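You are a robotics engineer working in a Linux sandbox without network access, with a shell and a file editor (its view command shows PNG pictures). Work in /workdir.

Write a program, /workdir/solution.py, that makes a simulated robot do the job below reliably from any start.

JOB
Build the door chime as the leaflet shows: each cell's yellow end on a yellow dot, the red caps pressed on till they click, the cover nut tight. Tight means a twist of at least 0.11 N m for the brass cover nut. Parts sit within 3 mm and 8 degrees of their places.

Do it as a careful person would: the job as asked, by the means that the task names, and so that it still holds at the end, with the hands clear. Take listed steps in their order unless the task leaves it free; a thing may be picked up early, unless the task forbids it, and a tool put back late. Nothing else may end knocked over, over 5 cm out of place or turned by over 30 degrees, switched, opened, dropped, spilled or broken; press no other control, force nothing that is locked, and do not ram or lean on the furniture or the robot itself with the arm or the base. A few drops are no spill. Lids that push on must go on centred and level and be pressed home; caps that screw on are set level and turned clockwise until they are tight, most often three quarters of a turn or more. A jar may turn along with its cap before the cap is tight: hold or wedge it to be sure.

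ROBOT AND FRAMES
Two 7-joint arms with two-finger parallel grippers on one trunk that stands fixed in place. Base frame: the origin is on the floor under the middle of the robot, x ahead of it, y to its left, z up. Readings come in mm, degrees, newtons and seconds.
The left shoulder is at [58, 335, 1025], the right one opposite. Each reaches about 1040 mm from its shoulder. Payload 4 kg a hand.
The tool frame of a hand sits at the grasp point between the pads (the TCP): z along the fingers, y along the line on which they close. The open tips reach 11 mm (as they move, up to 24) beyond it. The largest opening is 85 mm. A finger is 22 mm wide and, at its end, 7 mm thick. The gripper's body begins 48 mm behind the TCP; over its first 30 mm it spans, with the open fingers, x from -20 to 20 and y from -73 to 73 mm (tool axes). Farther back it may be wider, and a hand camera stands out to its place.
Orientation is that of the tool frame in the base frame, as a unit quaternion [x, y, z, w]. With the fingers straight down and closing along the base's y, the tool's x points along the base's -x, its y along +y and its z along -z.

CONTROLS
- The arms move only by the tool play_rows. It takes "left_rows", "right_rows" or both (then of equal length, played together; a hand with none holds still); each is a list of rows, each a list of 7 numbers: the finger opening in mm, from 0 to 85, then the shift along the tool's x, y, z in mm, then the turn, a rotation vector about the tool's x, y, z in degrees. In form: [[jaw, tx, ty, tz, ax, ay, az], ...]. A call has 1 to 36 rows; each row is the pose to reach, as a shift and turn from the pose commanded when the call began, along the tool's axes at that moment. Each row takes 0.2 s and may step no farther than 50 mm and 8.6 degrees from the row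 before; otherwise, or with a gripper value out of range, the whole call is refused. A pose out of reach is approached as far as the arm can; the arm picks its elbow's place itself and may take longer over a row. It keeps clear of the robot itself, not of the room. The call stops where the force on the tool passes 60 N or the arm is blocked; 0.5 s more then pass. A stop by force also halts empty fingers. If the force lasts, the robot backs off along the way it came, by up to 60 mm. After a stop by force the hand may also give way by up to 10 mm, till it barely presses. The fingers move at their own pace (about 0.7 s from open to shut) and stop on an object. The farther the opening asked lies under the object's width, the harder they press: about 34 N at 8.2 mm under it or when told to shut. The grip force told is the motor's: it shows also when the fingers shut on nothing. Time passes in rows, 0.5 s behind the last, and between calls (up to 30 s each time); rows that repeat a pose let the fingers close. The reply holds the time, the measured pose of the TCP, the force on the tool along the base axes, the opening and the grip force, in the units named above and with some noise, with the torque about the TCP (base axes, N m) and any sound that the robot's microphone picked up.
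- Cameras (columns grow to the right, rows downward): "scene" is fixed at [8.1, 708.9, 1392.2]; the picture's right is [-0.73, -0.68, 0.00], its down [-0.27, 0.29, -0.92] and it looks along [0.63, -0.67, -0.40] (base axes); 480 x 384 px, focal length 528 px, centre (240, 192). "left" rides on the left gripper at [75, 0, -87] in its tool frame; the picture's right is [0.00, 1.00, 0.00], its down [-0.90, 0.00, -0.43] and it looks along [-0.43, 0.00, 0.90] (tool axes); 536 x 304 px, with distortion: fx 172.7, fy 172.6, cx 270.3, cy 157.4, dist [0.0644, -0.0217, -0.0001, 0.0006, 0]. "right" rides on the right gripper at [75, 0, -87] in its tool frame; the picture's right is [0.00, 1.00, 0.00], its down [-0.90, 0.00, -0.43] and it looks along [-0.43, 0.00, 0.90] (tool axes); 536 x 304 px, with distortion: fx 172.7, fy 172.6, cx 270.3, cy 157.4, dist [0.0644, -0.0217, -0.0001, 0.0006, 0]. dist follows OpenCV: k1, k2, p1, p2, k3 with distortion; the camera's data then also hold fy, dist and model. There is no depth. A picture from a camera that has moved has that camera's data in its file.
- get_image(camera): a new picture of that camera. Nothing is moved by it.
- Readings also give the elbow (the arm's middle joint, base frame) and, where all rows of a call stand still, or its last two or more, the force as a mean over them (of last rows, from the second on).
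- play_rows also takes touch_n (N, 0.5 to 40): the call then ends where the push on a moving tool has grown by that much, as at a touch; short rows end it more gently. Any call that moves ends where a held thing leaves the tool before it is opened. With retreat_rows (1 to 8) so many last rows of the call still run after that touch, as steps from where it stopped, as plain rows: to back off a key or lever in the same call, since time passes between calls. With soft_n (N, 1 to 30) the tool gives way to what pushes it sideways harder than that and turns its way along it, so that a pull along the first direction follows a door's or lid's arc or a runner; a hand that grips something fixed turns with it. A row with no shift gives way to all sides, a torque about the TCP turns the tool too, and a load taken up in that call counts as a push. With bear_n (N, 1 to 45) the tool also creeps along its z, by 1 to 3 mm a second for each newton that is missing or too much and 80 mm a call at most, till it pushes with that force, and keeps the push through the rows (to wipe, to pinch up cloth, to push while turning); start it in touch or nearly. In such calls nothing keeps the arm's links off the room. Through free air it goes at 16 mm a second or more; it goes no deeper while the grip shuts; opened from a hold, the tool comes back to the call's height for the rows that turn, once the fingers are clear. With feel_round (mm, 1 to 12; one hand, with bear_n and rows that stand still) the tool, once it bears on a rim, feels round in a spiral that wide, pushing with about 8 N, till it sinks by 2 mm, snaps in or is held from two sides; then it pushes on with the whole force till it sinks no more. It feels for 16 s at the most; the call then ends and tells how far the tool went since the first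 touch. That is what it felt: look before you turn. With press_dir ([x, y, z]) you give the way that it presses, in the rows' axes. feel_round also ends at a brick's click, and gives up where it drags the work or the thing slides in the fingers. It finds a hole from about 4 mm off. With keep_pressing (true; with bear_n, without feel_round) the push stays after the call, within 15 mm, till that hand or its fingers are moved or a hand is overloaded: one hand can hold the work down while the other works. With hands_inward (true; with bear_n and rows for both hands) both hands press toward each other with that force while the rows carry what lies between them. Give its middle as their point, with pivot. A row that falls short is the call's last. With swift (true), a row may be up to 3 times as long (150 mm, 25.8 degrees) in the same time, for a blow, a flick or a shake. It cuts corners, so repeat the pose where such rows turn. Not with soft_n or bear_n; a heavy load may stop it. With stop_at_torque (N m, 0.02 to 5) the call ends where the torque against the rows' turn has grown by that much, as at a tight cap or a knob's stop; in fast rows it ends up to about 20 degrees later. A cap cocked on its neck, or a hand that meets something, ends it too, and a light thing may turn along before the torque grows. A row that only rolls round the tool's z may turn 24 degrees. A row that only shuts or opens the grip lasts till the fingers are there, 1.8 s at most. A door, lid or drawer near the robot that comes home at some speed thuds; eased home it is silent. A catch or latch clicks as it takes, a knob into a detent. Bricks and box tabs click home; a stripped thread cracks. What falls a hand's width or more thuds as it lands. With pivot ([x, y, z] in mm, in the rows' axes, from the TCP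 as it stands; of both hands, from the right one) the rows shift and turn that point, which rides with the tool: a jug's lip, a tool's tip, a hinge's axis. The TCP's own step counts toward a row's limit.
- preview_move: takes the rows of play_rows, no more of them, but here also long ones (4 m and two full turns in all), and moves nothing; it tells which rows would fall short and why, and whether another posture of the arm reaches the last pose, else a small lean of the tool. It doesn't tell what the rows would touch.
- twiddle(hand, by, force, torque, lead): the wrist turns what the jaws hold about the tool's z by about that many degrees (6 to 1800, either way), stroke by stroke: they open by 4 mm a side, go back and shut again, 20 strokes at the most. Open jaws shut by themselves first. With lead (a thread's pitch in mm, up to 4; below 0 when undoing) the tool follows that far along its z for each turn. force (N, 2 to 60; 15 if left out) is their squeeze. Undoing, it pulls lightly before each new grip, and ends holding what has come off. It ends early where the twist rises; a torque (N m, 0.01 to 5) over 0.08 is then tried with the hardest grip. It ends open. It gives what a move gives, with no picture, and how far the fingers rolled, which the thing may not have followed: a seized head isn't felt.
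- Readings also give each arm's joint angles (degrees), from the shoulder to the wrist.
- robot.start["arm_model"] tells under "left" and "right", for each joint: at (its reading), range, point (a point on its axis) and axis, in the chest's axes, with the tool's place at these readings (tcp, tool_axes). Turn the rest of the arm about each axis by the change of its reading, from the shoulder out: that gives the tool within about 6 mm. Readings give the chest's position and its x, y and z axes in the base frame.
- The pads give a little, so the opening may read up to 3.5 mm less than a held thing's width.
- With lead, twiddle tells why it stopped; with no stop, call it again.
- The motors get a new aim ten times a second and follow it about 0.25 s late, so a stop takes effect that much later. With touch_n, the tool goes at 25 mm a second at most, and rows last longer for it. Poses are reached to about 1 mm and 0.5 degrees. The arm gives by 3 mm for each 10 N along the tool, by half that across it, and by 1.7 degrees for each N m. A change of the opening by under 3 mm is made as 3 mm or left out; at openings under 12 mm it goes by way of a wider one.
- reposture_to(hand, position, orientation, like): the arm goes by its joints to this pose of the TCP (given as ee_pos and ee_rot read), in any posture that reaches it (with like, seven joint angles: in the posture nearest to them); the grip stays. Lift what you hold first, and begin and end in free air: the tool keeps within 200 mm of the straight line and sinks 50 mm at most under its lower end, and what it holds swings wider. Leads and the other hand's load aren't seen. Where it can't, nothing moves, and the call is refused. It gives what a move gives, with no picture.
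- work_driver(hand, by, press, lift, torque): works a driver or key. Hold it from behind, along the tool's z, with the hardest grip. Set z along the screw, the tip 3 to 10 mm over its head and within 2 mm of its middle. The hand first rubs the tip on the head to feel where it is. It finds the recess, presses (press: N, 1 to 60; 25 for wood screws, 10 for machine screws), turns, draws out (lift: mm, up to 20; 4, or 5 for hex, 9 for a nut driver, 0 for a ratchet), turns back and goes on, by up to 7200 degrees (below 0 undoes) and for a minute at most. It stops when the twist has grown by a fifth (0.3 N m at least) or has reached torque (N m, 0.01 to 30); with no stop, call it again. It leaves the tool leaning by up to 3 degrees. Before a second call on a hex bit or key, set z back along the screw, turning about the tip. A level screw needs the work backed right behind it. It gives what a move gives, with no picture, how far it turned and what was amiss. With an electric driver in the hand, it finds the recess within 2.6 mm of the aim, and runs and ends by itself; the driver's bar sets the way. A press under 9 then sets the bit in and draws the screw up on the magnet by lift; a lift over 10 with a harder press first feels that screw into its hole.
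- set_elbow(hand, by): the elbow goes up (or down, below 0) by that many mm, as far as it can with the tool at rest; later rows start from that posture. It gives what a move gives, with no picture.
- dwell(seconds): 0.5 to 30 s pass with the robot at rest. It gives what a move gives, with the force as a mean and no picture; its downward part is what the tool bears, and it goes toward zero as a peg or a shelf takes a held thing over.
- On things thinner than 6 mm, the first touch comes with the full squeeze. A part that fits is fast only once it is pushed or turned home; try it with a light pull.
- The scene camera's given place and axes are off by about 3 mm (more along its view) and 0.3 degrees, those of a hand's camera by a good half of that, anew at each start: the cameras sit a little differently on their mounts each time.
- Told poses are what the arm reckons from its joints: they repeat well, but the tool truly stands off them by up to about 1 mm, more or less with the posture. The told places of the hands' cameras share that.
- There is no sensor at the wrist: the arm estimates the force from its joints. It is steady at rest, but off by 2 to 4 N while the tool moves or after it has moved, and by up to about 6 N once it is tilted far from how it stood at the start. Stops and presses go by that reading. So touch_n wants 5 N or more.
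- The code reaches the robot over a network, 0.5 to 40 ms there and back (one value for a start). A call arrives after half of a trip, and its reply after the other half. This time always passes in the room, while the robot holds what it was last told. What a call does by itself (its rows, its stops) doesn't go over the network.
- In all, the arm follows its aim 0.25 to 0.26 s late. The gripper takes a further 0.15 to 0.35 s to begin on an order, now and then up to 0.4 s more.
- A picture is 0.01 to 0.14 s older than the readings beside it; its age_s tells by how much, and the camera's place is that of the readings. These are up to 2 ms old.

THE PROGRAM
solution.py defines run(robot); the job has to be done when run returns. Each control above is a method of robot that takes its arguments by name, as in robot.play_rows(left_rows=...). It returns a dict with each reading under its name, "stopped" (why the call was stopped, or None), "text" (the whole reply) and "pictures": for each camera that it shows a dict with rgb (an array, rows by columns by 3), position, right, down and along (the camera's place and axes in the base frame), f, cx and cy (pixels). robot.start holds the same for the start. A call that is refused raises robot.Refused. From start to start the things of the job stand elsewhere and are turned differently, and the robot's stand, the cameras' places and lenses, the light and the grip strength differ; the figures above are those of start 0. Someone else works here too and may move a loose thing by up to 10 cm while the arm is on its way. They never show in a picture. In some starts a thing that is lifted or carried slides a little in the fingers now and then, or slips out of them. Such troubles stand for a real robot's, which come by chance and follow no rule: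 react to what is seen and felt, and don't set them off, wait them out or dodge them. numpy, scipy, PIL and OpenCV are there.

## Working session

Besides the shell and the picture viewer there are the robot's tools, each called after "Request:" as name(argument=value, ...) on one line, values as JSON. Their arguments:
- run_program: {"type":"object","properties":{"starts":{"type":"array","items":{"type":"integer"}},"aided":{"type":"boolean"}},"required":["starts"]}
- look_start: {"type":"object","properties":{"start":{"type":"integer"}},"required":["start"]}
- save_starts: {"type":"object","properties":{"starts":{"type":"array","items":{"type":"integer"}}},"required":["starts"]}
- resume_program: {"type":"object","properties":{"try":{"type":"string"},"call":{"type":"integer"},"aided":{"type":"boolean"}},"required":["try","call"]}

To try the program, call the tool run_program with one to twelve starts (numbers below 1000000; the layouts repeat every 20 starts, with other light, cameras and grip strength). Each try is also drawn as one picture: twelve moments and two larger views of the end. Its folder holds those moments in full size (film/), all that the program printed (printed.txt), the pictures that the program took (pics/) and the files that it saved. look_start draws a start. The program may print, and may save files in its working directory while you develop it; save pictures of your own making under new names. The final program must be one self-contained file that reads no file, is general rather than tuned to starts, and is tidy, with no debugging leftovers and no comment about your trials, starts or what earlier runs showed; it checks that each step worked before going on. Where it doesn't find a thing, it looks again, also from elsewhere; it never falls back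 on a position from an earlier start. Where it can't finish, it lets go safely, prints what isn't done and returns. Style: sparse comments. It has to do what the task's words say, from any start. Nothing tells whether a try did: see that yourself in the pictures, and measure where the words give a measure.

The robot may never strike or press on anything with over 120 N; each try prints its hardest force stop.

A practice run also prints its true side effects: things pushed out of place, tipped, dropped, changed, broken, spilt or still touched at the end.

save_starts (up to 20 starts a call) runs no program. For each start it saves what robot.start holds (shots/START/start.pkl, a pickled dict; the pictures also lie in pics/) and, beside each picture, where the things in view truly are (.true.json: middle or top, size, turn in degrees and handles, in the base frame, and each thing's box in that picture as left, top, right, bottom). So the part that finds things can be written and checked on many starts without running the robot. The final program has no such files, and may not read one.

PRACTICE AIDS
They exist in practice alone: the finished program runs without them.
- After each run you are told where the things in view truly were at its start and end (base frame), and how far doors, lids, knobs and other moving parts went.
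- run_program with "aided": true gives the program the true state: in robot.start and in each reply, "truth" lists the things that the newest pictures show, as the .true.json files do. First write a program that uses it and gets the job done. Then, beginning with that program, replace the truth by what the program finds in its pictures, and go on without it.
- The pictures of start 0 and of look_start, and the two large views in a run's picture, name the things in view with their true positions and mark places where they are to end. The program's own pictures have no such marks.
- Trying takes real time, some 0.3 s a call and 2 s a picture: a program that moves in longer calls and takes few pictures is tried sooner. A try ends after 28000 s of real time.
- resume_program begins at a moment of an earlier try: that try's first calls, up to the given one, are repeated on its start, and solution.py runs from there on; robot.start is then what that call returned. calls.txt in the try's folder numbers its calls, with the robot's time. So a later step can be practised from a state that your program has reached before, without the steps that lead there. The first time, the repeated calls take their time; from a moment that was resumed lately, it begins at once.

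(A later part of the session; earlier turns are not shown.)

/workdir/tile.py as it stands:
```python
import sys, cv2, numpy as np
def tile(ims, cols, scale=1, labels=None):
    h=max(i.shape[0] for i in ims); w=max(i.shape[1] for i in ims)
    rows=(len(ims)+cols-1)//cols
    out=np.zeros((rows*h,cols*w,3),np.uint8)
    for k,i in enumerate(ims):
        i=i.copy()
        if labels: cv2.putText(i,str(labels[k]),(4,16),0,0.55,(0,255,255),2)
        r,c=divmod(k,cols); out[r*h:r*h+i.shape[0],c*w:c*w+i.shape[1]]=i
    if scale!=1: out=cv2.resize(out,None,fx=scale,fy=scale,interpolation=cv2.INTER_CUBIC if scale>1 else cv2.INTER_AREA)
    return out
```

View /workdir/mine/scenes0.png

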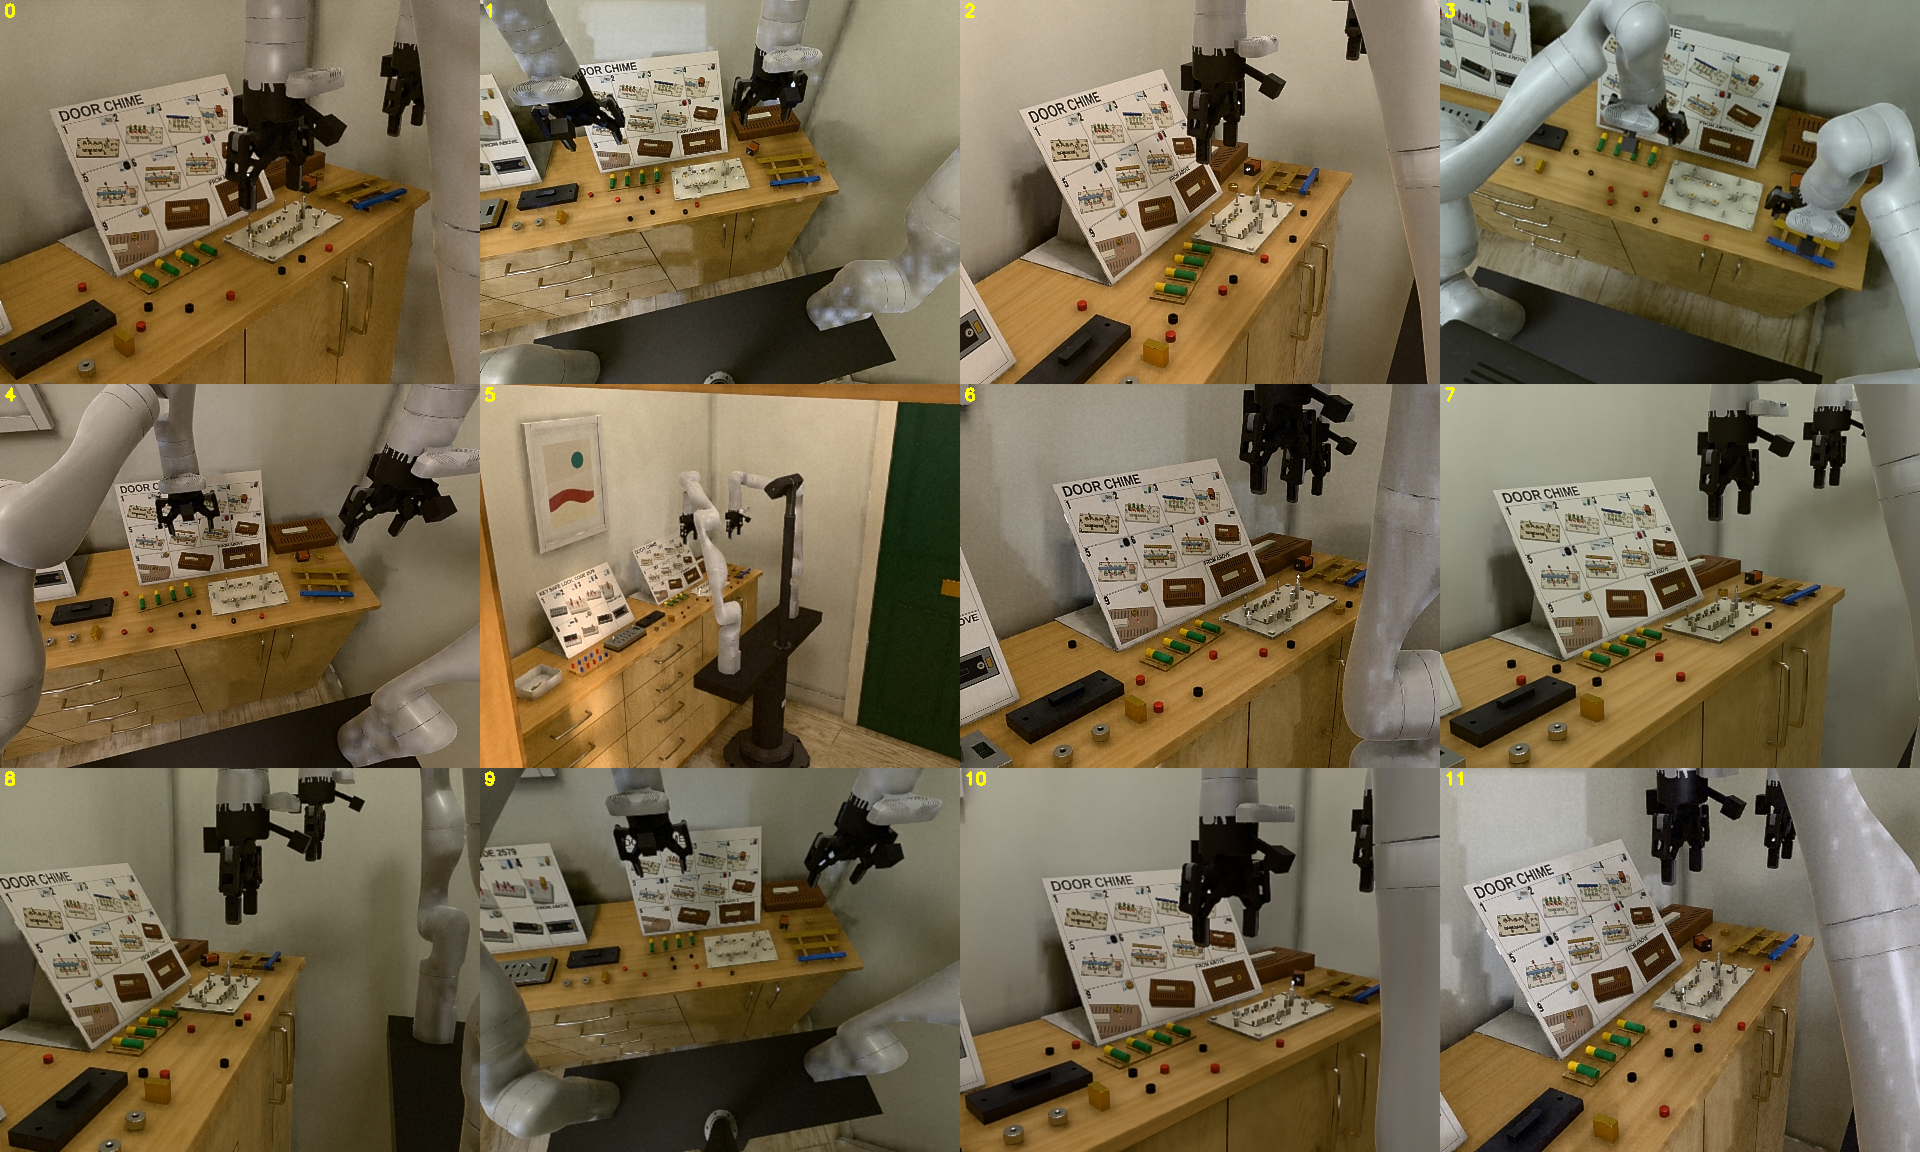

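View /workdir/mine/scenes1.png

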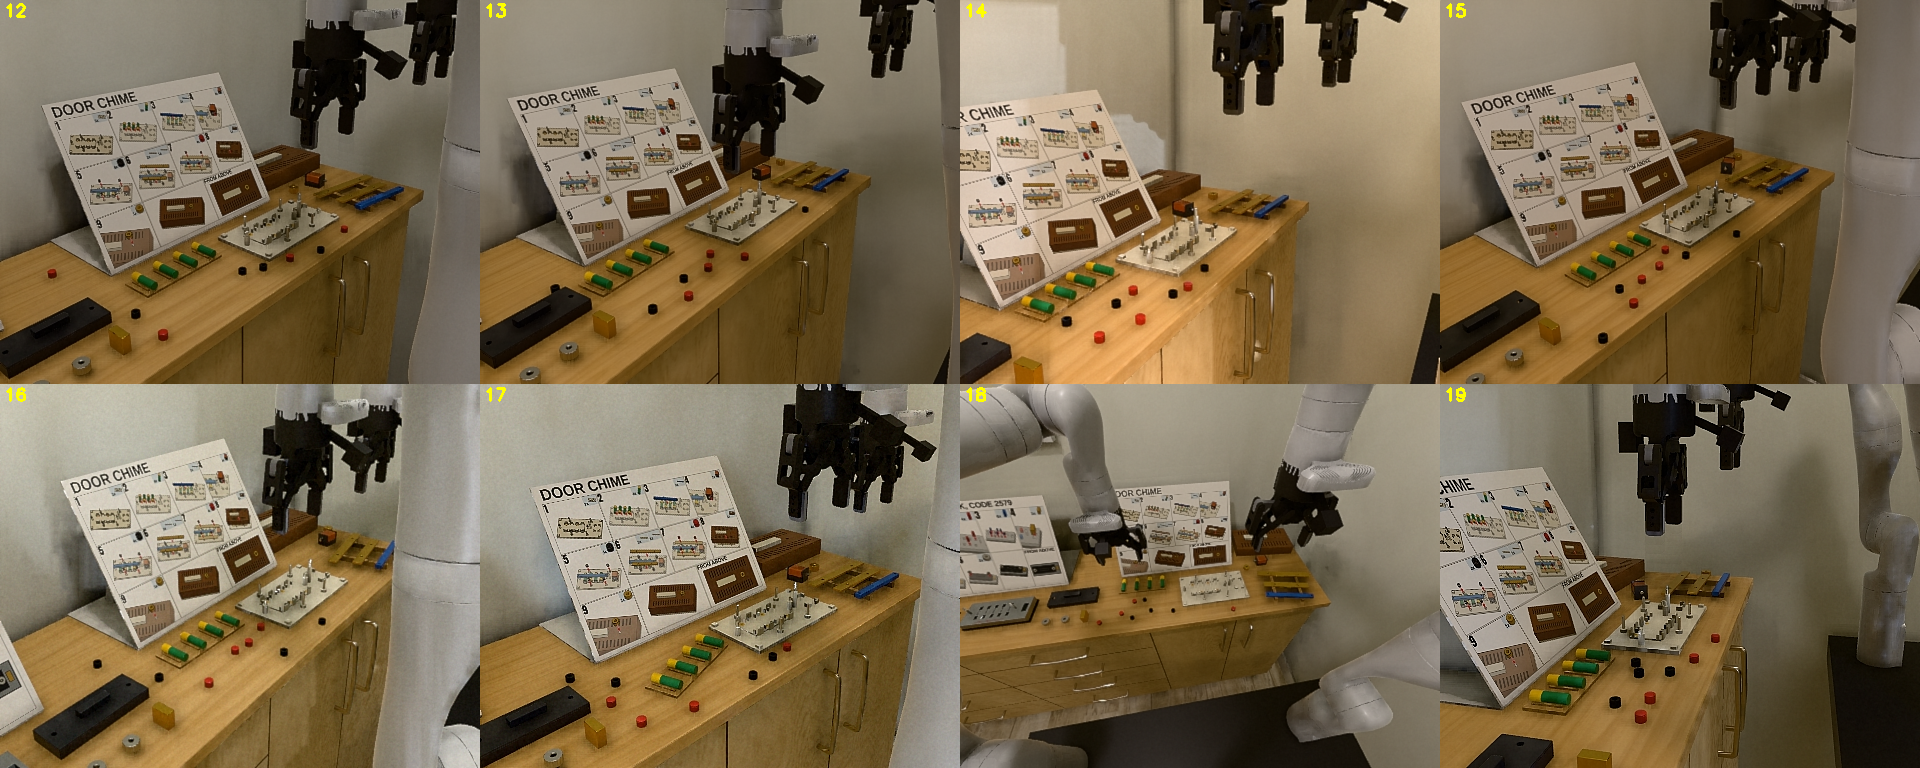

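```bash
cd /workdir; python3 -c "
import json,glob
for i in range(20):
    T={}
    for f in glob.glob(f'shots/{i}/pics/*.true.json'):
        d=json.load(open(f))
        for k in d:
            if k not in('time_s','things'): print(k,d[k])
        for t in d['things']:
            T[(t['name'],tuple(t['centre']))]=t
    print('---',i)
    last=None
    for k in sorted(T):
        t=T[k]
        if k[0]!=last: print('' if last is None else '\n',end=''); print(' ',k[0],end=': ')
        last=k[0]
        print([int(c) for c in t['centre']],int(t['yaw']),end=' ')
        for kk in t:
            if kk not in ('name','centre','size','yaw','tilt','foot_top_z','box'): print(kk,t[kk],end=' ')
    print()
"
```

```text
--- 0
  blue cell clamp: [495, -272, 921] -103 
  brown chime cover: [783, -275, 930] -90 
  green chime cell: [626, 132, 917] -90 [626, 177, 917] -90 [626, 222, 917] -90 [626, 267, 917] -90 
  long tone bar: [592, -294, 919] -103 
  red push cap: [466, -29, 911] 54 [496, 203, 911] 36 [690, 348, 911] -69 
  rubber grommet: [481, 35, 910] 32 [483, 90, 910] 18 [520, 269, 910] 10 [568, 309, 910] -64 
  short tone bar: [542, -283, 919] -103 
  striker coil: [663, -235, 920] -175 
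--- 1
  blue cell clamp: [397, -338, 921] -94 
  brown chime cover: [683, -333, 930] -89 
  green chime cell: [517, 74, 917] -91 [518, 119, 917] -91 [518, 164, 917] -91 [519, 209, 917] -91 
  long tone bar: [496, -344, 919] -94 
  red push cap: [384, -31, 911] -37 [457, 77, 911] -60 [486, 273, 911] -145 
  rubber grommet: [368, 5, 910] -29 [379, 158, 910] 21 [386, 97, 910] 101 [442, 126, 910] -56 
  short tone bar: [445, -341, 919] -94 
  striker coil: [560, -252, 920] 41 
--- 2
  blue cell clamp: [418, -331, 921] -85 
  brown chime cover: [676, -343, 930] -84 
  green chime cell: [476, 204, 917] -80 [484, 159, 917] -80 [492, 115, 917] -80 [500, 71, 917] -80 
  long tone bar: [517, -323, 919] -85 
  red push cap: [387, 39, 911] -4 [409, 160, 911] 31 [574, 292, 911] -98 
  rubber grommet: [367, -54, 910] -108 [384, -174, 910] -119 [408, 123, 910] 49 [441, 258, 910] 112 
  short tone bar: [466, -327, 919] -85 
  striker coil: [569, -354, 920] -4 
--- 3
  blue cell clamp: [390, -317, 921] -97 
  brown chime cover: [674, -335, 930] -89 
  green chime cell: [526, 82, 917] -90 [526, 127, 917] -90 [526, 172, 917] -90 [526, 217, 917] -90 
  long tone bar: [489, -328, 919] -97 
  red push cap: [382, 144, 911] 11 [415, 154, 911] 124 [427, 69, 911] -139 
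  rubber grommet: [369, 26, 910] -118 [384, 75, 910] -35 [442, 216, 910] -164 [484, 272, 910] -141 
  short tone bar: [438, -322, 919] -97 
  striker coil: [559, -274, 920] 98 
--- 4
  blue cell clamp: [409, -365, 921] -103 
  brown chime cover: [685, -389, 930] -89 
  green chime cell: [499, 176, 917] -82 [505, 131, 917] -82 [512, 87, 917] -82 [518, 42, 917] -82 
  long tone bar: [506, -388, 919] -103 
  red push cap: [403, 151, 911] 163 [411, 220, 911] -17 [547, 230, 911] 142 
  rubber grommet: [383, -75, 910] 28 [389, 36, 910] -134 [433, 18, 910] -75 [434, 68, 910] 109 
  short tone bar: [456, -376, 919] -103 
  striker coil: [580, -357, 920] -3 
--- 5
  blue cell clamp: [353, -342, 921] -85 
  brown chime cover: [633, -325, 930] -90 
  green chime cell: [476, 82, 917] -90 [476, 127, 917] -90 [476, 172, 917] -90 [476, 217, 917] -90 
  long tone bar: [452, -333, 919] -85 
  red push cap: [327, -224, 911] 5 [337, 278, 911] 169 [379, 185, 911] 94 
  rubber grommet: [328, -148, 910] 48 [343, 62, 910] 178 [371, 249, 910] -113 [397, 79, 910] -170 
  short tone bar: [401, -338, 919] -85 
  striker coil: [515, -272, 920] -167 
--- 6
  blue cell clamp: [378, -246, 921] -88 
  brown chime cover: [620, -217, 930] -86 
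  green chime cell: [453, 317, 917] -84 [458, 272, 917] -84 [463, 227, 917] -84 [468, 183, 917] -84 
  long tone bar: [477, -242, 919] -88 
  red push cap: [342, 184, 911] 159 [358, 408, 911] -149 [429, 378, 911] 84 
  rubber grommet: [325, 128, 910] 131 [333, -96, 910] -36 [344, 342, 910] 20 [603, 379, 910] 51 
  short tone bar: [426, -244, 919] -88 
  striker coil: [520, -225, 920] 0 
--- 7
  blue cell clamp: [444, -205, 921] -96 
  brown chime cover: [733, -225, 930] -90 
  green chime cell: [576, 183, 917] -90 [576, 228, 917] -90 [576, 273, 917] -90 [576, 318, 917] -90 
  long tone bar: [543, -215, 919] -96 
  red push cap: [437, 285, 911] 131 [507, 245, 911] 133 [620, 429, 911] 155 
  rubber grommet: [428, 1, 910] 174 [527, 368, 910] -160 [609, 371, 910] 14 [680, 399, 910] 91 
  short tone bar: [492, -210, 919] -96 
  striker coil: [600, -275, 920] -5 
--- 8
  blue cell clamp: [465, -300, 921] -90 
  brown chime cover: [734, -271, 930] -90 
  green chime cell: [576, 132, 917] -90 [576, 177, 917] -90 [576, 222, 917] -90 [576, 267, 917] -90 
  long tone bar: [564, -299, 919] -90 
  red push cap: [431, 89, 911] 102 [484, 335, 911] 19 [509, 171, 911] 37 
  rubber grommet: [416, 278, 910] -44 [432, -23, 910] -25 [439, 121, 910] -169 [515, 336, 910] 2 
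  short tone bar: [513, -299, 919] -90 
  striker coil: [623, -256, 920] 143 
--- 9
  blue cell clamp: [344, -386, 921] -92 
  brown chime cover: [637, -378, 930] -91 
  green chime cell: [471, 156, 917] -86 [475, 111, 917] -86 [478, 66, 917] -86 [481, 22, 917] -86 
  long tone bar: [443, -389, 919] -92 
  red push cap: [310, 13, 911] 106 [368, 177, 911] -160 [398, 240, 911] 3 
  rubber grommet: [333, -93, 910] 102 [379, 84, 910] -112 [413, 91, 910] 77 [415, 29, 910] 12 
  short tone bar: [392, -387, 919] -92 
  striker coil: [506, -311, 920] 74 
--- 10
  blue cell clamp: [448, -277, 921] -86 
  brown chime cover: [733, -275, 930] -90 
  green chime cell: [564, 295, 917] -86 [567, 250, 917] -86 [571, 205, 917] -86 [574, 160, 917] -86 
  long tone bar: [547, -270, 919] -86 
  red push cap: [426, 67, 911] 76 [484, 266, 911] 41 [652, 314, 911] -161 
  rubber grommet: [452, 318, 910] -78 [500, 172, 910] 26 [507, 307, 910] 108 [660, 356, 910] -59 
  short tone bar: [496, -274, 919] -86 
  striker coil: [619, -249, 920] 35 
--- 11
  blue cell clamp: [389, -338, 921] -95 
  brown chime cover: [684, -337, 930] -89 
  green chime cell: [521, 253, 917] -89 [522, 208, 917] -89 [523, 163, 917] -89 [524, 118, 917] -89 
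  long tone bar: [487, -347, 919] -95 
  red push cap: [357, 22, 911] -86 [372, 271, 911] -27 [423, 64, 911] 159 
  rubber grommet: [396, 115, 910] -51 [432, 148, 910] -123 [451, 228, 910] 153 [467, 68, 910] -175 
  short tone bar: [437, -342, 919] -95 
  striker coil: [570, -272, 920] -123 
--- 12
  blue cell clamp: [437, -226, 921] -98 
  brown chime cover: [727, -222, 930] -90 
  green chime cell: [562, 323, 917] -89 [563, 233, 917] -89 [563, 278, 917] -89 [564, 188, 917] -89 
  long tone bar: [535, -240, 919] -98 
  red push cap: [438, 101, 911] 179 [442, 388, 911] -111 [702, 403, 911] 135 
  rubber grommet: [414, 40, 910] -147 [454, 156, 910] -84 [472, 188, 910] -156 [510, 382, 910] 59 
  short tone bar: [485, -233, 919] -98 
  striker coil: [606, -226, 920] 97 
--- 13
  blue cell clamp: [502, -300, 921] -93 
  brown chime cover: [783, -275, 930] -90 
  green chime cell: [612, 317, 917] -89 [613, 272, 917] -89 [615, 227, 917] -89 [616, 182, 917] -89 
  long tone bar: [601, -305, 919] -93 
  red push cap: [476, 113, 911] -91 [504, 178, 911] -76 [529, 139, 911] 107 
  rubber grommet: [483, -129, 910] -63 [499, 317, 910] -85 [515, 227, 910] -136 [656, 364, 910] 104 
  short tone bar: [550, -302, 919] -93 
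  striker coil: [663, -251, 920] 172 
--- 14
  blue cell clamp: [495, -349, 921] -93 
  brown chime cover: [783, -325, 930] -90 
  green chime cell: [626, 83, 917] -90 [626, 128, 917] -90 [626, 173, 917] -90 [626, 218, 917] -90 
  long tone bar: [594, -354, 919] -93 
  red push cap: [485, 173, 911] 89 [505, 234, 911] -20 [542, 109, 911] -93 
  rubber grommet: [485, 89, 910] -105 [486, -14, 910] 18 [541, 152, 910] -151 [569, 224, 910] -31 
  short tone bar: [543, -352, 919] -93 
  striker coil: [660, -245, 920] 76 
--- 15
  blue cell clamp: [450, -226, 921] -94 
  brown chime cover: [733, -225, 930] -90 
  green chime cell: [545, 174, 917] -90 [545, 219, 917] -90 [545, 264, 917] -90 [545, 309, 917] -90 
  long tone bar: [549, -233, 919] -94 
  red push cap: [427, 314, 911] -105 [460, 260, 911] 19 [488, 165, 911] 17 
  rubber grommet: [407, 398, 910] -80 [419, 38, 910] 165 [449, 157, 910] -169 [471, 300, 910] 173 
  short tone bar: [498, -229, 919] -94 
  striker coil: [608, -217, 920] 22 
--- 16
  blue cell clamp: [395, -361, 921] -81 
  brown chime cover: [683, -325, 930] -90 
  green chime cell: [511, 83, 917] -91 [512, 128, 917] -91 [513, 173, 917] -91 [513, 218, 917] -91 
  long tone bar: [492, -345, 919] -81 
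  red push cap: [440, 113, 911] 115 [444, 146, 911] -8 [453, 59, 911] -25 
  rubber grommet: [375, -25, 910] -157 [377, 100, 910] -35 [493, 274, 910] 16 [596, 309, 910] 63 
  short tone bar: [442, -353, 919] -81 
  striker coil: [552, -367, 920] -6 
--- 17
  blue cell clamp: [454, -235, 921] -90 
  brown chime cover: [735, -228, 930] -89 
  green chime cell: [496, 299, 917] -72 [510, 256, 917] -72 [524, 214, 917] -72 [539, 171, 917] -72 
  long tone bar: [553, -235, 919] -90 
  red push cap: [428, 305, 911] 146 [454, 378, 911] 80 [519, 382, 911] -67 
  rubber grommet: [423, 188, 910] 92 [436, 125, 910] -105 [556, 350, 910] -165 [615, 393, 910] -141 
  short tone bar: [502, -235, 919] -90 
  striker coil: [614, -171, 920] -81 
--- 18
  blue cell clamp: [389, -381, 921] -102 
  brown chime cover: [673, -381, 930] -95 
  green chime cell: [523, 42, 917] -92 [524, 87, 917] -92 [525, 132, 917] -92 [527, 177, 917] -92 
  long tone bar: [486, -401, 919] -102 
  red push cap: [374, -182, 911] -1 [415, 178, 911] -149 [456, 139, 911] -8 
  rubber grommet: [394, 144, 910] 92 [400, 13, 910] -87 [412, 85, 910] 66 [458, 105, 910] 32 
  short tone bar: [436, -391, 919] -102 
  striker coil: [567, -345, 920] 0 
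--- 19
  blue cell clamp: [404, -235, 921] -90 
  brown chime cover: [678, -224, 930] -95 
  green chime cell: [526, 183, 917] -90 [526, 228, 917] -90 [526, 273, 917] -90 [526, 318, 917] -90 
  long tone bar: [503, -235, 919] -90 
  red push cap: [367, 59, 911] 57 [384, 146, 911] -10 [412, 279, 911] 134 
  rubber grommet: [407, 197, 910] -7 [447, 211, 910] -157 [450, 299, 910] -105 [462, 179, 910] 79 
  short tone bar: [452, -235, 919] -90 
  striker coil: [561, -152, 920] -153 
```

```bash
cd /workdir; cat > lib0.py <<'E'
import time, pickle
import numpy as np, cv2
from scipy.spatial.transform import Rotation as Rot

DOWN = np.array([[-1., 0, 0], [0, 1, 0], [0, 0, -1]])
def rz(a): return Rot.from_euler('z', a, degrees=True).as_matrix()
def ry(a): return Rot.from_euler('y', a, degrees=True).as_matrix()
def rx(a): return Rot.from_euler('x', a, degrees=True).as_matrix()
def down(yaw=0, pitch=0): return rz(yaw) @ ry(-pitch) @ DOWN

class Arm:
    def __init__(s, robot, side):
        s.r, s.side = robot, side
        s.take(robot.start); s.jaw = 85.
        s.cp, s.cR = s.p.copy(), s.R.copy()
    def take(s, o):
        s.o = o
        s.p = np.array(o[s.side + '_ee_pos'], float)
        s.R = Rot.from_quat(o[s.side + '_ee_rot']).as_matrix()
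    def rows(s, p, R, jaw, step=45, astep=8):
        d = s.cR.T @ (np.asarray(p, float) - s.cp)
        w = Rot.from_matrix(s.cR.T @ R).as_rotvec(degrees=True)
        n = int(max(1, np.ceil(np.linalg.norm(d) / step), np.ceil(np.linalg.norm(w) / astep)))
        return [[jaw, *(d * k / n), *(w * k / n)] for k in range(1, n + 1)]
    def go(s, p=None, R=None, jaw=None, step=45, hold=0, **kw):
        p = s.cp if p is None else np.asarray(p, float); R = s.cR if R is None else R
        if jaw is not None: s.jaw = jaw
        rows = s.rows(p, R, s.jaw, step)
        rows += rows[-1:] * hold
        t = time.time()
        o = s.r.play_rows(**{s.side + '_rows': [list(map(float, r)) for r in rows]}, **kw)
        s.take(o)
        if o['stopped']: s.cp, s.cR = s.p.copy(), s.R.copy()
        else: s.cp, s.cR = p.copy(), R.copy()
        print(s.side, 'go', np.round(p, 1), 'err', np.round(s.p - p, 2), np.round(Rot.from_matrix(s.R @ R.T).as_rotvec(degrees=True), 2), 'F', o[s.side + '_ft_force'], 'op', o[s.side + '_opening'], o[s.side + '_grasp_force'], o['stopped'], list(o['pictures']), round(time.time() - t, 2))
        return o
    def pic(s, name=None):
        t = time.time()
        o = s.r.get_image(camera=s.side)
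        p = dict(o['pictures'][s.side]); p['tcp'] = s.p; p['R'] = s.R
        if name: pickle.dump(p, open(name + '.pkl', 'wb'))
        print('pic', name, round(time.time() - t, 2))
        return p
E
cat > solution.py <<'E'
import sys; sys.path.insert(0,'/workdir')
E
cat lib0.py > solution.py; cat >> solution.py <<'E'

def run(robot):
    print([m for m in dir(robot) if not m.startswith('_')])
    L, R = Arm(robot, 'left'), Arm(robot, 'right')
    o = R.go([420, -400, 1150]); print(o['text']); print(o.keys())
    L.go([560, 100, 1150], down(0, 30)); L.pic('a0')
    k = 0
    for z, x in ((1140, 720), (1060, 665), (1000, 620)):
        for y in (230, 130, 30, -70):
            L.go([x - 30, y, z + 30], down(0, 45)); L.pic(f'b{k}'); k += 1
    L.go([520, -50, 1100], down(0, 0)); L.pic('c0')
    L.go([600, -50, 1020], down(0, -15)); L.pic('c1')
    L.go([600, 200, 1020], down(0, -15)); L.pic('c2')
    R.go([600, -280, 1060], down(0, -15)); R.pic('c3')
    R.go([740, -280, 1060], down(0, 0)); R.pic('c4')
E
```

```text
(no output)
```

```bash
cd /workdir; cat > geo.py <<'E'
import numpy as np, cv2, pickle
def proj(c,P):
    P=np.asarray(P,float)-c['position']
    x,y,z=P@c['right'],P@c['down'],P@c['along']
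    x,y=x/z,y/z
    if 'dist' in c:
        k1,k2,p1,p2,k3=c['dist']; r=x*x+y*y; g=1+k1*r+k2*r*r+k3*r**3
        x,y=x*g+2*p1*x*y+p2*(r+2*x*x), y*g+p1*(r+2*y*y)+2*p2*x*y
    return np.stack([c['f']*x+c['cx'],c.get('fy',c['f'])*y+c['cy']],-1)
def ray(c,uv):
    uv=np.asarray(uv,float).reshape(-1,1,2)
    K=np.array([[c['f'],0,c['cx']],[0,c.get('fy',c['f']),c['cy']],[0,0,1]])
    n=cv2.undistortPointsIter(uv,K,np.array(c.get('dist',np.zeros(5)),float),None,None,(3,50,1e-9))[:,0]
    return n[:,:1]*c['right']+n[:,1:]*c['down']+c['along']
def hit(c,uv,z):
    d=ray(c,uv); return c['position']+d*((z-c['position'][2])/d[:,2])[:,None]
def tri(cs,uvs):
    A=np.zeros((3,3));b=np.zeros(3)
    for c,uv in zip(cs,uvs):
        d=ray(c,uv)[0]; d/=np.linalg.norm(d); M=np.eye(3)-np.outer(d,d); A+=M;b+=M@c['position']
    return np.linalg.solve(A,b)
E
python3 -c "
from geo import *
c=pickle.load(open('shots/0/start.pkl','rb'))['pictures']['scene']
print(hit(c,[[116,275],[270,205],[58,240],[223,236],[342,215],[266,262]],905))
# top corners of leaflet: intersect with y planes
for uv,y in (([52,108],310),([228,75],-100)):
    d=ray(c,uv)[0]; print(c['position']+d*(y-c['position'][1])/d[1])
"
```

```text
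[[ 681.30510381  296.26355837  905.        ]
 [ 671.07123532  -95.70735072  905.        ]
 [ 864.63003678  300.4490083   905.        ]
 [ 646.3252332    74.49041244  905.        ]
 [ 529.25889474 -160.79977923  905.        ]
 [ 523.21287885   90.84764921  905.        ]]
[ 793.30449469  310.         1176.13713056]
[ 799.56723309 -100.         1168.73469836]
```

```bash
cd /workdir; cat lib0.py > solution.py; cat >> solution.py <<'E'

def run(robot):
    print([m for m in dir(robot) if not m.startswith('_')])
    L, R = Arm(robot, 'left'), Arm(robot, 'right')
    o = R.go([420, -400, 1150]); print(o['text']); print(o.keys())
    L.go([560, 100, 1150], down(0, 30)); L.pic('a0')
    k = 0
    for z, ys in ((1160, (240, 150, 50, -40)), (1080, (-40, 50, 150, 240)), (1005, (240, 150, 50, -40))):
        for y in ys:
            L.go([680 + (z - 905) * .426 - 45, y, z], down(0, 45)); L.pic(f'b{k}'); k += 1
    L.go([560, -40, 1080], down(0, 0)); L.pic('c0')
    L.go([620, -40, 1000], down(0, -15)); L.pic('c1')
    L.go([620, 200, 1000], down(0, -15)); L.pic('c2')
    R.go([600, -280, 1060], down(0, -15)); R.pic('c3')
    R.go([740, -280, 1060], down(0, 0)); R.pic('c4')
E
```

```text
(no output)
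```

Request:
run_program(starts=[0])

```text
start 0: the program ran to its end; ended at 32 s after 37 calls; force stops 0; side effects: none; picture: runs/003_start0/film.png
truly, at the start (base frame, mm): rubber grommet middle [520.0, 269.0, 910.0], turned 10.0 degrees; green chime cell middle [626.0, 267.0, 917.0], turned -90.0 degrees; rubber grommet middle [568.0, 309.0, 910.0], turned -64.0 degrees; green chime cell middle [626.0, 222.0, 917.0], turned -90.0 degrees; rubber grommet middle [483.0, 90.0, 910.0], turned 18.0 degrees; green chime cell middle [626.0, 177.0, 917.0], turned -90.0 degrees; rubber grommet middle [481.0, 35.0, 910.0], turned 32.0 degrees; green chime cell middle [626.0, 132.0, 917.0], turned -90.0 degrees; long tone bar middle [592.0, -294.0, 919.0], turned -103.0 degrees; short tone bar middle [542.0, -283.0, 919.0], turned -103.0 degrees; blue cell clamp middle [495.0, -272.0, 921.0], turned -103.0 degrees; striker coil middle [663.0, -235.0, 920.0], turned -175.0 degrees; brown chime cover middle [783.0, -275.0, 930.0], turned -90.0 degrees; red push cap middle [690.0, 348.0, 911.0], turned -69.0 degrees; red push cap middle [466.0, -29.0, 911.0], turned 54.0 degrees; red push cap middle [496.0, 203.0, 911.0], turned 36.0 degrees
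truly, at the end (base frame, mm): rubber grommet middle [520.0, 269.0, 910.0], turned 10.0 degrees; green chime cell middle [626.0, 267.0, 917.0], turned -90.0 degrees; rubber grommet middle [568.0, 309.0, 910.0], turned -64.0 degrees; green chime cell middle [626.0, 222.0, 917.0], turned -90.0 degrees; rubber grommet middle [483.0, 90.0, 910.0], turned 18.0 degrees; green chime cell middle [626.0, 177.0, 917.0], turned -90.0 degrees; rubber grommet middle [481.0, 35.0, 910.0], turned 32.0 degrees; green chime cell middle [626.0, 132.0, 917.0], turned -90.0 degrees; long tone bar middle [592.0, -294.0, 919.0], turned -103.0 degrees; short tone bar middle [542.0, -283.0, 919.0], turned -103.0 degrees; blue cell clamp middle [495.0, -272.0, 921.0], turned -103.0 degrees; striker coil middle [663.0, -235.0, 920.0], turned -175.0 degrees; brown chime cover middle [783.0, -275.0, 930.0], turned -90.0 degrees; red push cap middle [690.0, 348.0, 911.0], turned -69.0 degrees; red push cap middle [466.0, -29.0, 911.0], turned 54.0 degrees; red push cap middle [496.0, 203.0, 911.0], turned 36.0 degrees
t', 'right_opening', 'right_grasp_force', 'right_joint angles', 'right_elbow', "right joints allow a turn about the tool's z of", 'chest position', 'chest axes', 'pictures'])
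left go [ 560.  100. 1150.] err [ 0.  -0.3  0.5] [-0.14 -0.13  0.08] F [-0.7, 0.0, -0.2] op 85.2 0.0 None [] 1.17
pic a0 0.63
left go [ 743.6  240.  1160. ] err [-0.73 -0.4   0.1 ] [ 0.   -0.03  0.  ] F [0.1, -0.9, -0.5] op 85.2 0.0 None [] 1.56
pic b0 0.49
left go [ 743.6  150.  1160. ] err [-0.23  0.5  -0.5 ] [0.17 0.08 0.19] F [0.0, 0.1, -0.2] op 85.2 0.1 None [] 0.62
pic b1 0.33
left go [ 743.6   50.  1160. ] err [ 0.07  1.7  -0.3 ] [ 0.06 -0.03  0.15] F [0.0, -0.9, 0.3] op 85.2 0.0 None [] 1.37
pic b2 0.38
left go [ 743.6  -40.  1160. ] err [-0.93 -0.2  -0.6 ] [0.11 0.08 0.04] F [-0.9, -1.0, 1.3] op 85.2 0.0 None [] 0.84
pic b3 0.38
left go [ 709.6  -40.  1080. ] err [ 0.65 -0.1  -1.  ] [ 0.11 -0.03  0.04] F [-1.0, -0.2, -0.2] op 85.2 0.0 None [] 1.06
pic b4 0.5
left go [ 709.6   50.  1080. ] err [-0.25 -0.8  -0.4 ] [-0.17 -0.03 -0.19] F [0.0, -0.7, -0.5] op 85.2 0.1 None [] 0.63
pic b5 0.34
left go [ 709.6  150.  1080. ] err [0.05 0.7  0.2 ] [ 0.   -0.03  0.  ] F [-0.2, -0.6, -0.5] op 85.2 0.0 None [] 0.9
pic b6 0.36
left go [ 709.6  240.  1080. ] err [ 0.35 -0.1   0.  ] [ 0.   -0.03  0.  ] F [-0.2, -1.0, -0.1] op 85.2 0.1 None [] 0.74
pic b7 0.37
left go [ 677.6  240.  1005. ] err [ 0.4 -0.7  0.6] [ 0.   -0.18  0.  ] F [-1.5, 0.3, 0.1] op 85.2 0.0 None [] 0.66
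pic b8 0.36
left go [ 677.6  150.  1005. ] err [ 0.7  0.4 -0.7] [ 0.17 -0.03  0.19] F [1.2, -0.3, 0.6] op 85.2 0.1 None [] 0.6
pic b9 0.42
left go [ 677.6   50.  1005. ] err [ 0.   0.9 -0.3] [ 0.   -0.03  0.  ] F [-0.3, -1.6, -0.4] op 85.2 0.0 None [] 1.15
pic b10 0.37
left go [ 677.6  -40.  1005. ] err [-0.8  0.9 -0.5] [0.11 0.08 0.04] F [0.4, -0.4, -0.7] op 85.2 0.0 None [] 0.82
pic b11 0.41
left go [ 560.  -40. 1080.] err [ 0.3  0.3 -0.7] [0.   0.11 0.23] F [-0.6, -0.1, -0.9] op 85.2 0.0 None [] 1.81
pic c0 0.52
left go [ 620.  -40. 1000.] err [-45.7   0.9  60.2] [ -0.1  -11.56   0.13] F [0.5, 0.2, -1.2] op 85.2 0.0 None [] 0.69
pic c1 0.36
left go [ 620.  200. 1000.] err [-47.4   0.4  60.2] [ -0.23 -11.68   0.03] F [0.2, -1.2, -1.1] op 85.2 0.1 None [] 1.34
pic c2 0.41
right go [ 600. -280. 1060.] err [ 0.  -1.3  0.8] [ 0.11 -0.05 -0.01] F [0.0, -0.3, -0.4] op 85.2 0.1 None [] 1.77
pic c3 0.49
right go [ 740. -280. 1060.] err [-83.1   0.7  -0.5] [0.11 8.15 0.11] F [-0.1, 0.0, 0.2] op 85.2 0.2 None [] 1.69
pic c4 0.39
```

```bash
cd /workdir; ls runs/003_start0 runs/003_start0/*/ | head -100; head -50 runs/003_start0/printed.txt; head runs/003_start0/calls.txt
```

```text
runs/003_start0:
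a0.pkl
b0.pkl
b1.pkl
b10.pkl
b11.pkl
b2.pkl
b3.pkl
b4.pkl
b5.pkl
b6.pkl
b7.pkl
b8.pkl
b9.pkl
c0.pkl
c1.pkl
c2.pkl
c3.pkl
c4.pkl
calls.txt
film
film.png
pics
printed.txt
solution.py

runs/003_start0/film/:
00_0s.png
01_7s.png
02_7s.png
03_13s.png
04_13s.png
05_18s.png
06_18s.png
07_23s.png
08_23s.png
09_29s.png
10_29s.png
11_32s.png

runs/003_start0/pics/:
000_left.json
000_left.png
000_right.json
000_right.png
000_scene.json
000_scene.png
003_left.json
003_left.png
006_left.json
006_left.png
008_left.json
008_left.png
010_left.json
010_left.png
012_left.json
012_left.png
015_left.json
015_left.png
017_left.json
017_left.png
019_left.json
019_left.png
021_left.json
021_left.png
023_left.json
023_left.png
026_left.json
026_left.png
028_left.json
028_left.png
030_left.json
030_left.png
033_left.json
033_left.png
035_left.json
035_left.png
037_left.json
037_left.png
040_right.json
040_right.png
042_right.json
042_right.png
['Refused', 'start']
right go [ 420. -400. 1150.] err [ 0.1  1.4 -0.1] [0. 0. 0.] F [-0.3, -0.5, 0.0] op 85.2 0.0 None [] 1.65
time_s: 2.6
left_ee_pos: [404.9, 218.2, 1120.3]
left_ee_rot: [0.0, 1.0, 0.0, 0.0]
left_ft_force: [-0.7, 0.3, 0.2]
left_moment: [-0.01, -0.11, -0.01]
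left_opening: 85.2
left_grasp_force: 0.0
left_joint angles: [-22.5, 11.1, -49.7, 84.6, 8.4, 88.2, 153.2]
left_elbow: [127.9, 366.1, 1439.0]
right_ee_pos: [420.1, -398.6, 1149.9]
right_ee_rot: [0.0, 1.0, 0.0, -0.001]
right_ft_force: [-0.3, -0.5, 0.0]
right_moment: [0.0, 0.03, -0.12]
right_opening: 85.2
right_grasp_force: 0.0
right_joint angles: [-59.5, 16.3, -66.6, 78.2, 15.0, 95.1, 175.2]
right_elbow: [109.1, -431.1, 1430.0]
right joints allow a turn about the tool's z of: [360.0, -30.0]
chest position: [-0.2, 0.1, 1024.8]
chest axes: [[1.0, 0.0, 0.0], [0.0, 1.0, 0.0], [0.0, 0.0, 1.0]]
dict_keys(['stopped', 'text', 'time_s', 'left_ee_pos', 'left_ee_rot', 'left_ft_force', 'left_moment', 'left_opening', 'left_grasp_force', 'left_joint angles', 'left_elbow', 'right_ee_pos', 'right_ee_rot', 'right_ft_force', 'right_moment', 'right_opening', 'right_grasp_force', 'right_joint angles', 'right_elbow', "right joints allow a turn about the tool's z of", 'chest position', 'chest axes', 'pictures'])
left go [ 560.  100. 1150.] err [ 0.  -0.3  0.5] [-0.14 -0.13  0.08] F [-0.7, 0.0, -0.2] op 85.2 0.0 None [] 1.17
pic a0 0.63
left go [ 743.6  240.  1160. ] err [-0.73 -0.4   0.1 ] [ 0.   -0.03  0.  ] F [0.1, -0.9, -0.5] op 85.2 0.0 None [] 1.56
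pic b0 0.49
left go [ 743.6  150.  1160. ] err [-0.23  0.5  -0.5 ] [0.17 0.08 0.19] F [0.0, 0.1, -0.2] op 85.2 0.1 None [] 0.62
pic b1 0.33
left go [ 743.6   50.  1160. ] err [ 0.07  1.7  -0.3 ] [ 0.06 -0.03  0.15] F [0.0, -0.9, 0.3] op 85.2 0.0 None [] 1.37
pic b2 0.38
left go [ 743.6  -40.  1160. ] err [-0.93 -0.2  -0.6 ] [0.11 0.08 0.04] F [-0.9, -1.0, 1.3] op 85.2 0.0 None [] 0.84
pic b3 0.38
left go [ 709.6  -40.  1080. ] err [ 0.65 -0.1  -1.  ] [ 0.11 -0.03  0.04] F [-1.0, -0.2, -0.2] op 85.2 0.0 None [] 1.06
pic b4 0.5
left go [ 709.6   50.  1080. ] err [-0.25 -0.8  -0.4 ] [-0.17 -0.03 -0.19] F [0.0, -0.7, -0.5] op 85.2 0.1 None [] 0.63
pic b5 0.34
left go [ 709.6  150.  1080. ] err [0.05 0.7  0.2 ] [ 0.   -0.03  0.  ] F [-0.2, -0.6, -0.5] op 85.2 0.0 None [] 0.9
pic b6 0.36
left go [ 709.6  240.  1080. ] err [ 0.35 -0.1   0.  ] [ 0.   -0.03  0.  ] F [-0.2, -1.0, -0.1] op 85.2 0.1 None [] 0.74
pic b7 0.37
left go [ 677.6  240.  1005. ] err [ 0.4 -0.7  0.6] [ 0.   -0.18  0.  ] F [-1.5, 0.3, 0.1] op 85.2 0.0 None [] 0.66
pic b8 0.36
left go [ 677.6  150.  1005. ] err [ 0.7  0.4 -0.7] [ 0.17 -0.03  0.19] F [1.2, -0.3, 0.6] op 85.2 0.1 None [] 0.6
pic b9 0.42
left go [ 677.6   50.  1005. ] err [ 0.   0.9 -0.3] [ 0.   -0.03  0.  ] F [-0.3, -1.6, -0.4] op 85.2 0.0 None [] 1.15
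pic b10 0.37
left go [ 677.6  -40.  1005. ] err [-0.8  0.9 -0.5] [0.11 0.08 0.04] F [0.4, -0.4, -0.7] op 85.2 0.0 None [] 0.82
pic b11 0.41
left go [ 560.  -40. 1080.] err [ 0.3  0.3 -0.7] [0.   0.11 0.23] F [-0.6, -0.1, -0.9] op 85.2 0.0 None [] 1.81
1 2.6 s play_rows
2 4.5 s play_rows
3 4.5 s get_image
4 7.0 s play_rows
5 7.0 s get_image
6 7.9 s play_rows
7 7.9 s get_image
8 9.8 s play_rows
9 9.8 s get_image
10 10.9 s play_rows
```

View /workdir/runs/003_start0/film.png

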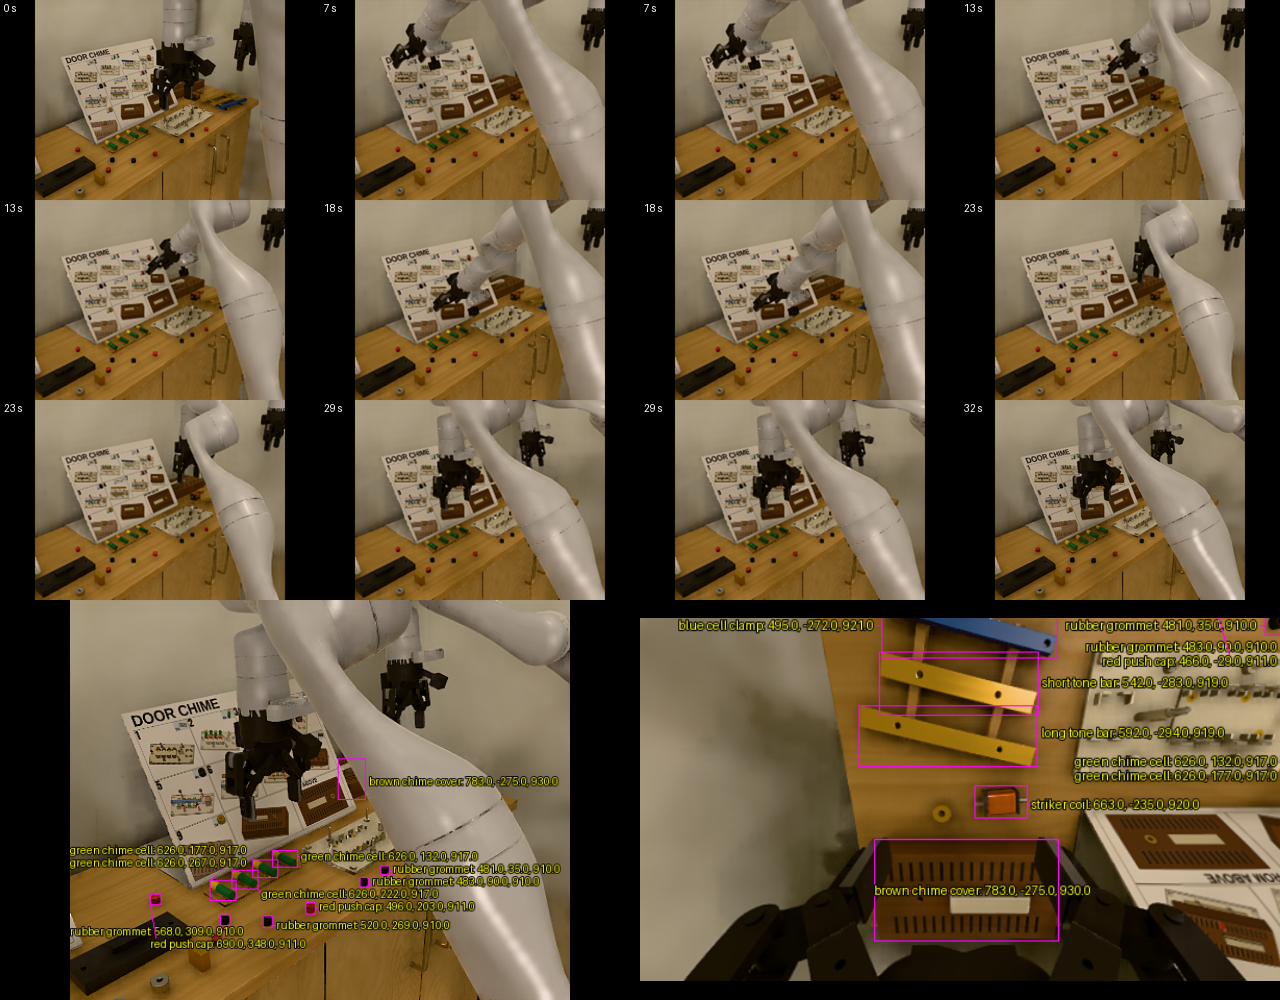

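```bash
cd /workdir; cat > leaf.py <<'E'
from geo import *
from tile import tile
def rect(c,y0,y1,s0,s1,res):
    ys=np.arange(y0,y1,-res); ss=np.arange(s1,s0,-res)
    Y,S=np.meshgrid(ys,ss)
    P=np.stack([680+S*.392,Y,905+S*.92],-1)
    uv=proj(c,P).astype(np.float32)
    return cv2.remap(c['rgb'][...,::-1].copy(),uv[...,0],uv[...,1],cv2.INTER_LANCZOS4)
ims=[]
for k in range(12):
    c=pickle.load(open(f'runs/003_start0/b{k}.pkl','rb'))
    y=c['tcp'][1]; s=(c['tcp'][2]-905)/.92-45
    ims.append(rect(c,y+75,y-75,s-60,s+60,.18))
cv2.imwrite('mine/leaf0.png',tile(ims[:4],2))
cv2.imwrite('mine/leaf1.png',tile(ims[4:8][::-1],2))
cv2.imwrite('mine/leaf2.png',tile(ims[8:],2))
c=pickle.load(open(f'runs/003_start0/a0.pkl','rb'))
cv2.imwrite('mine/leafa.png',rect(c,320,-120,0,300,.4))
E
python3 leaf.py
```

```text
(no output)
```

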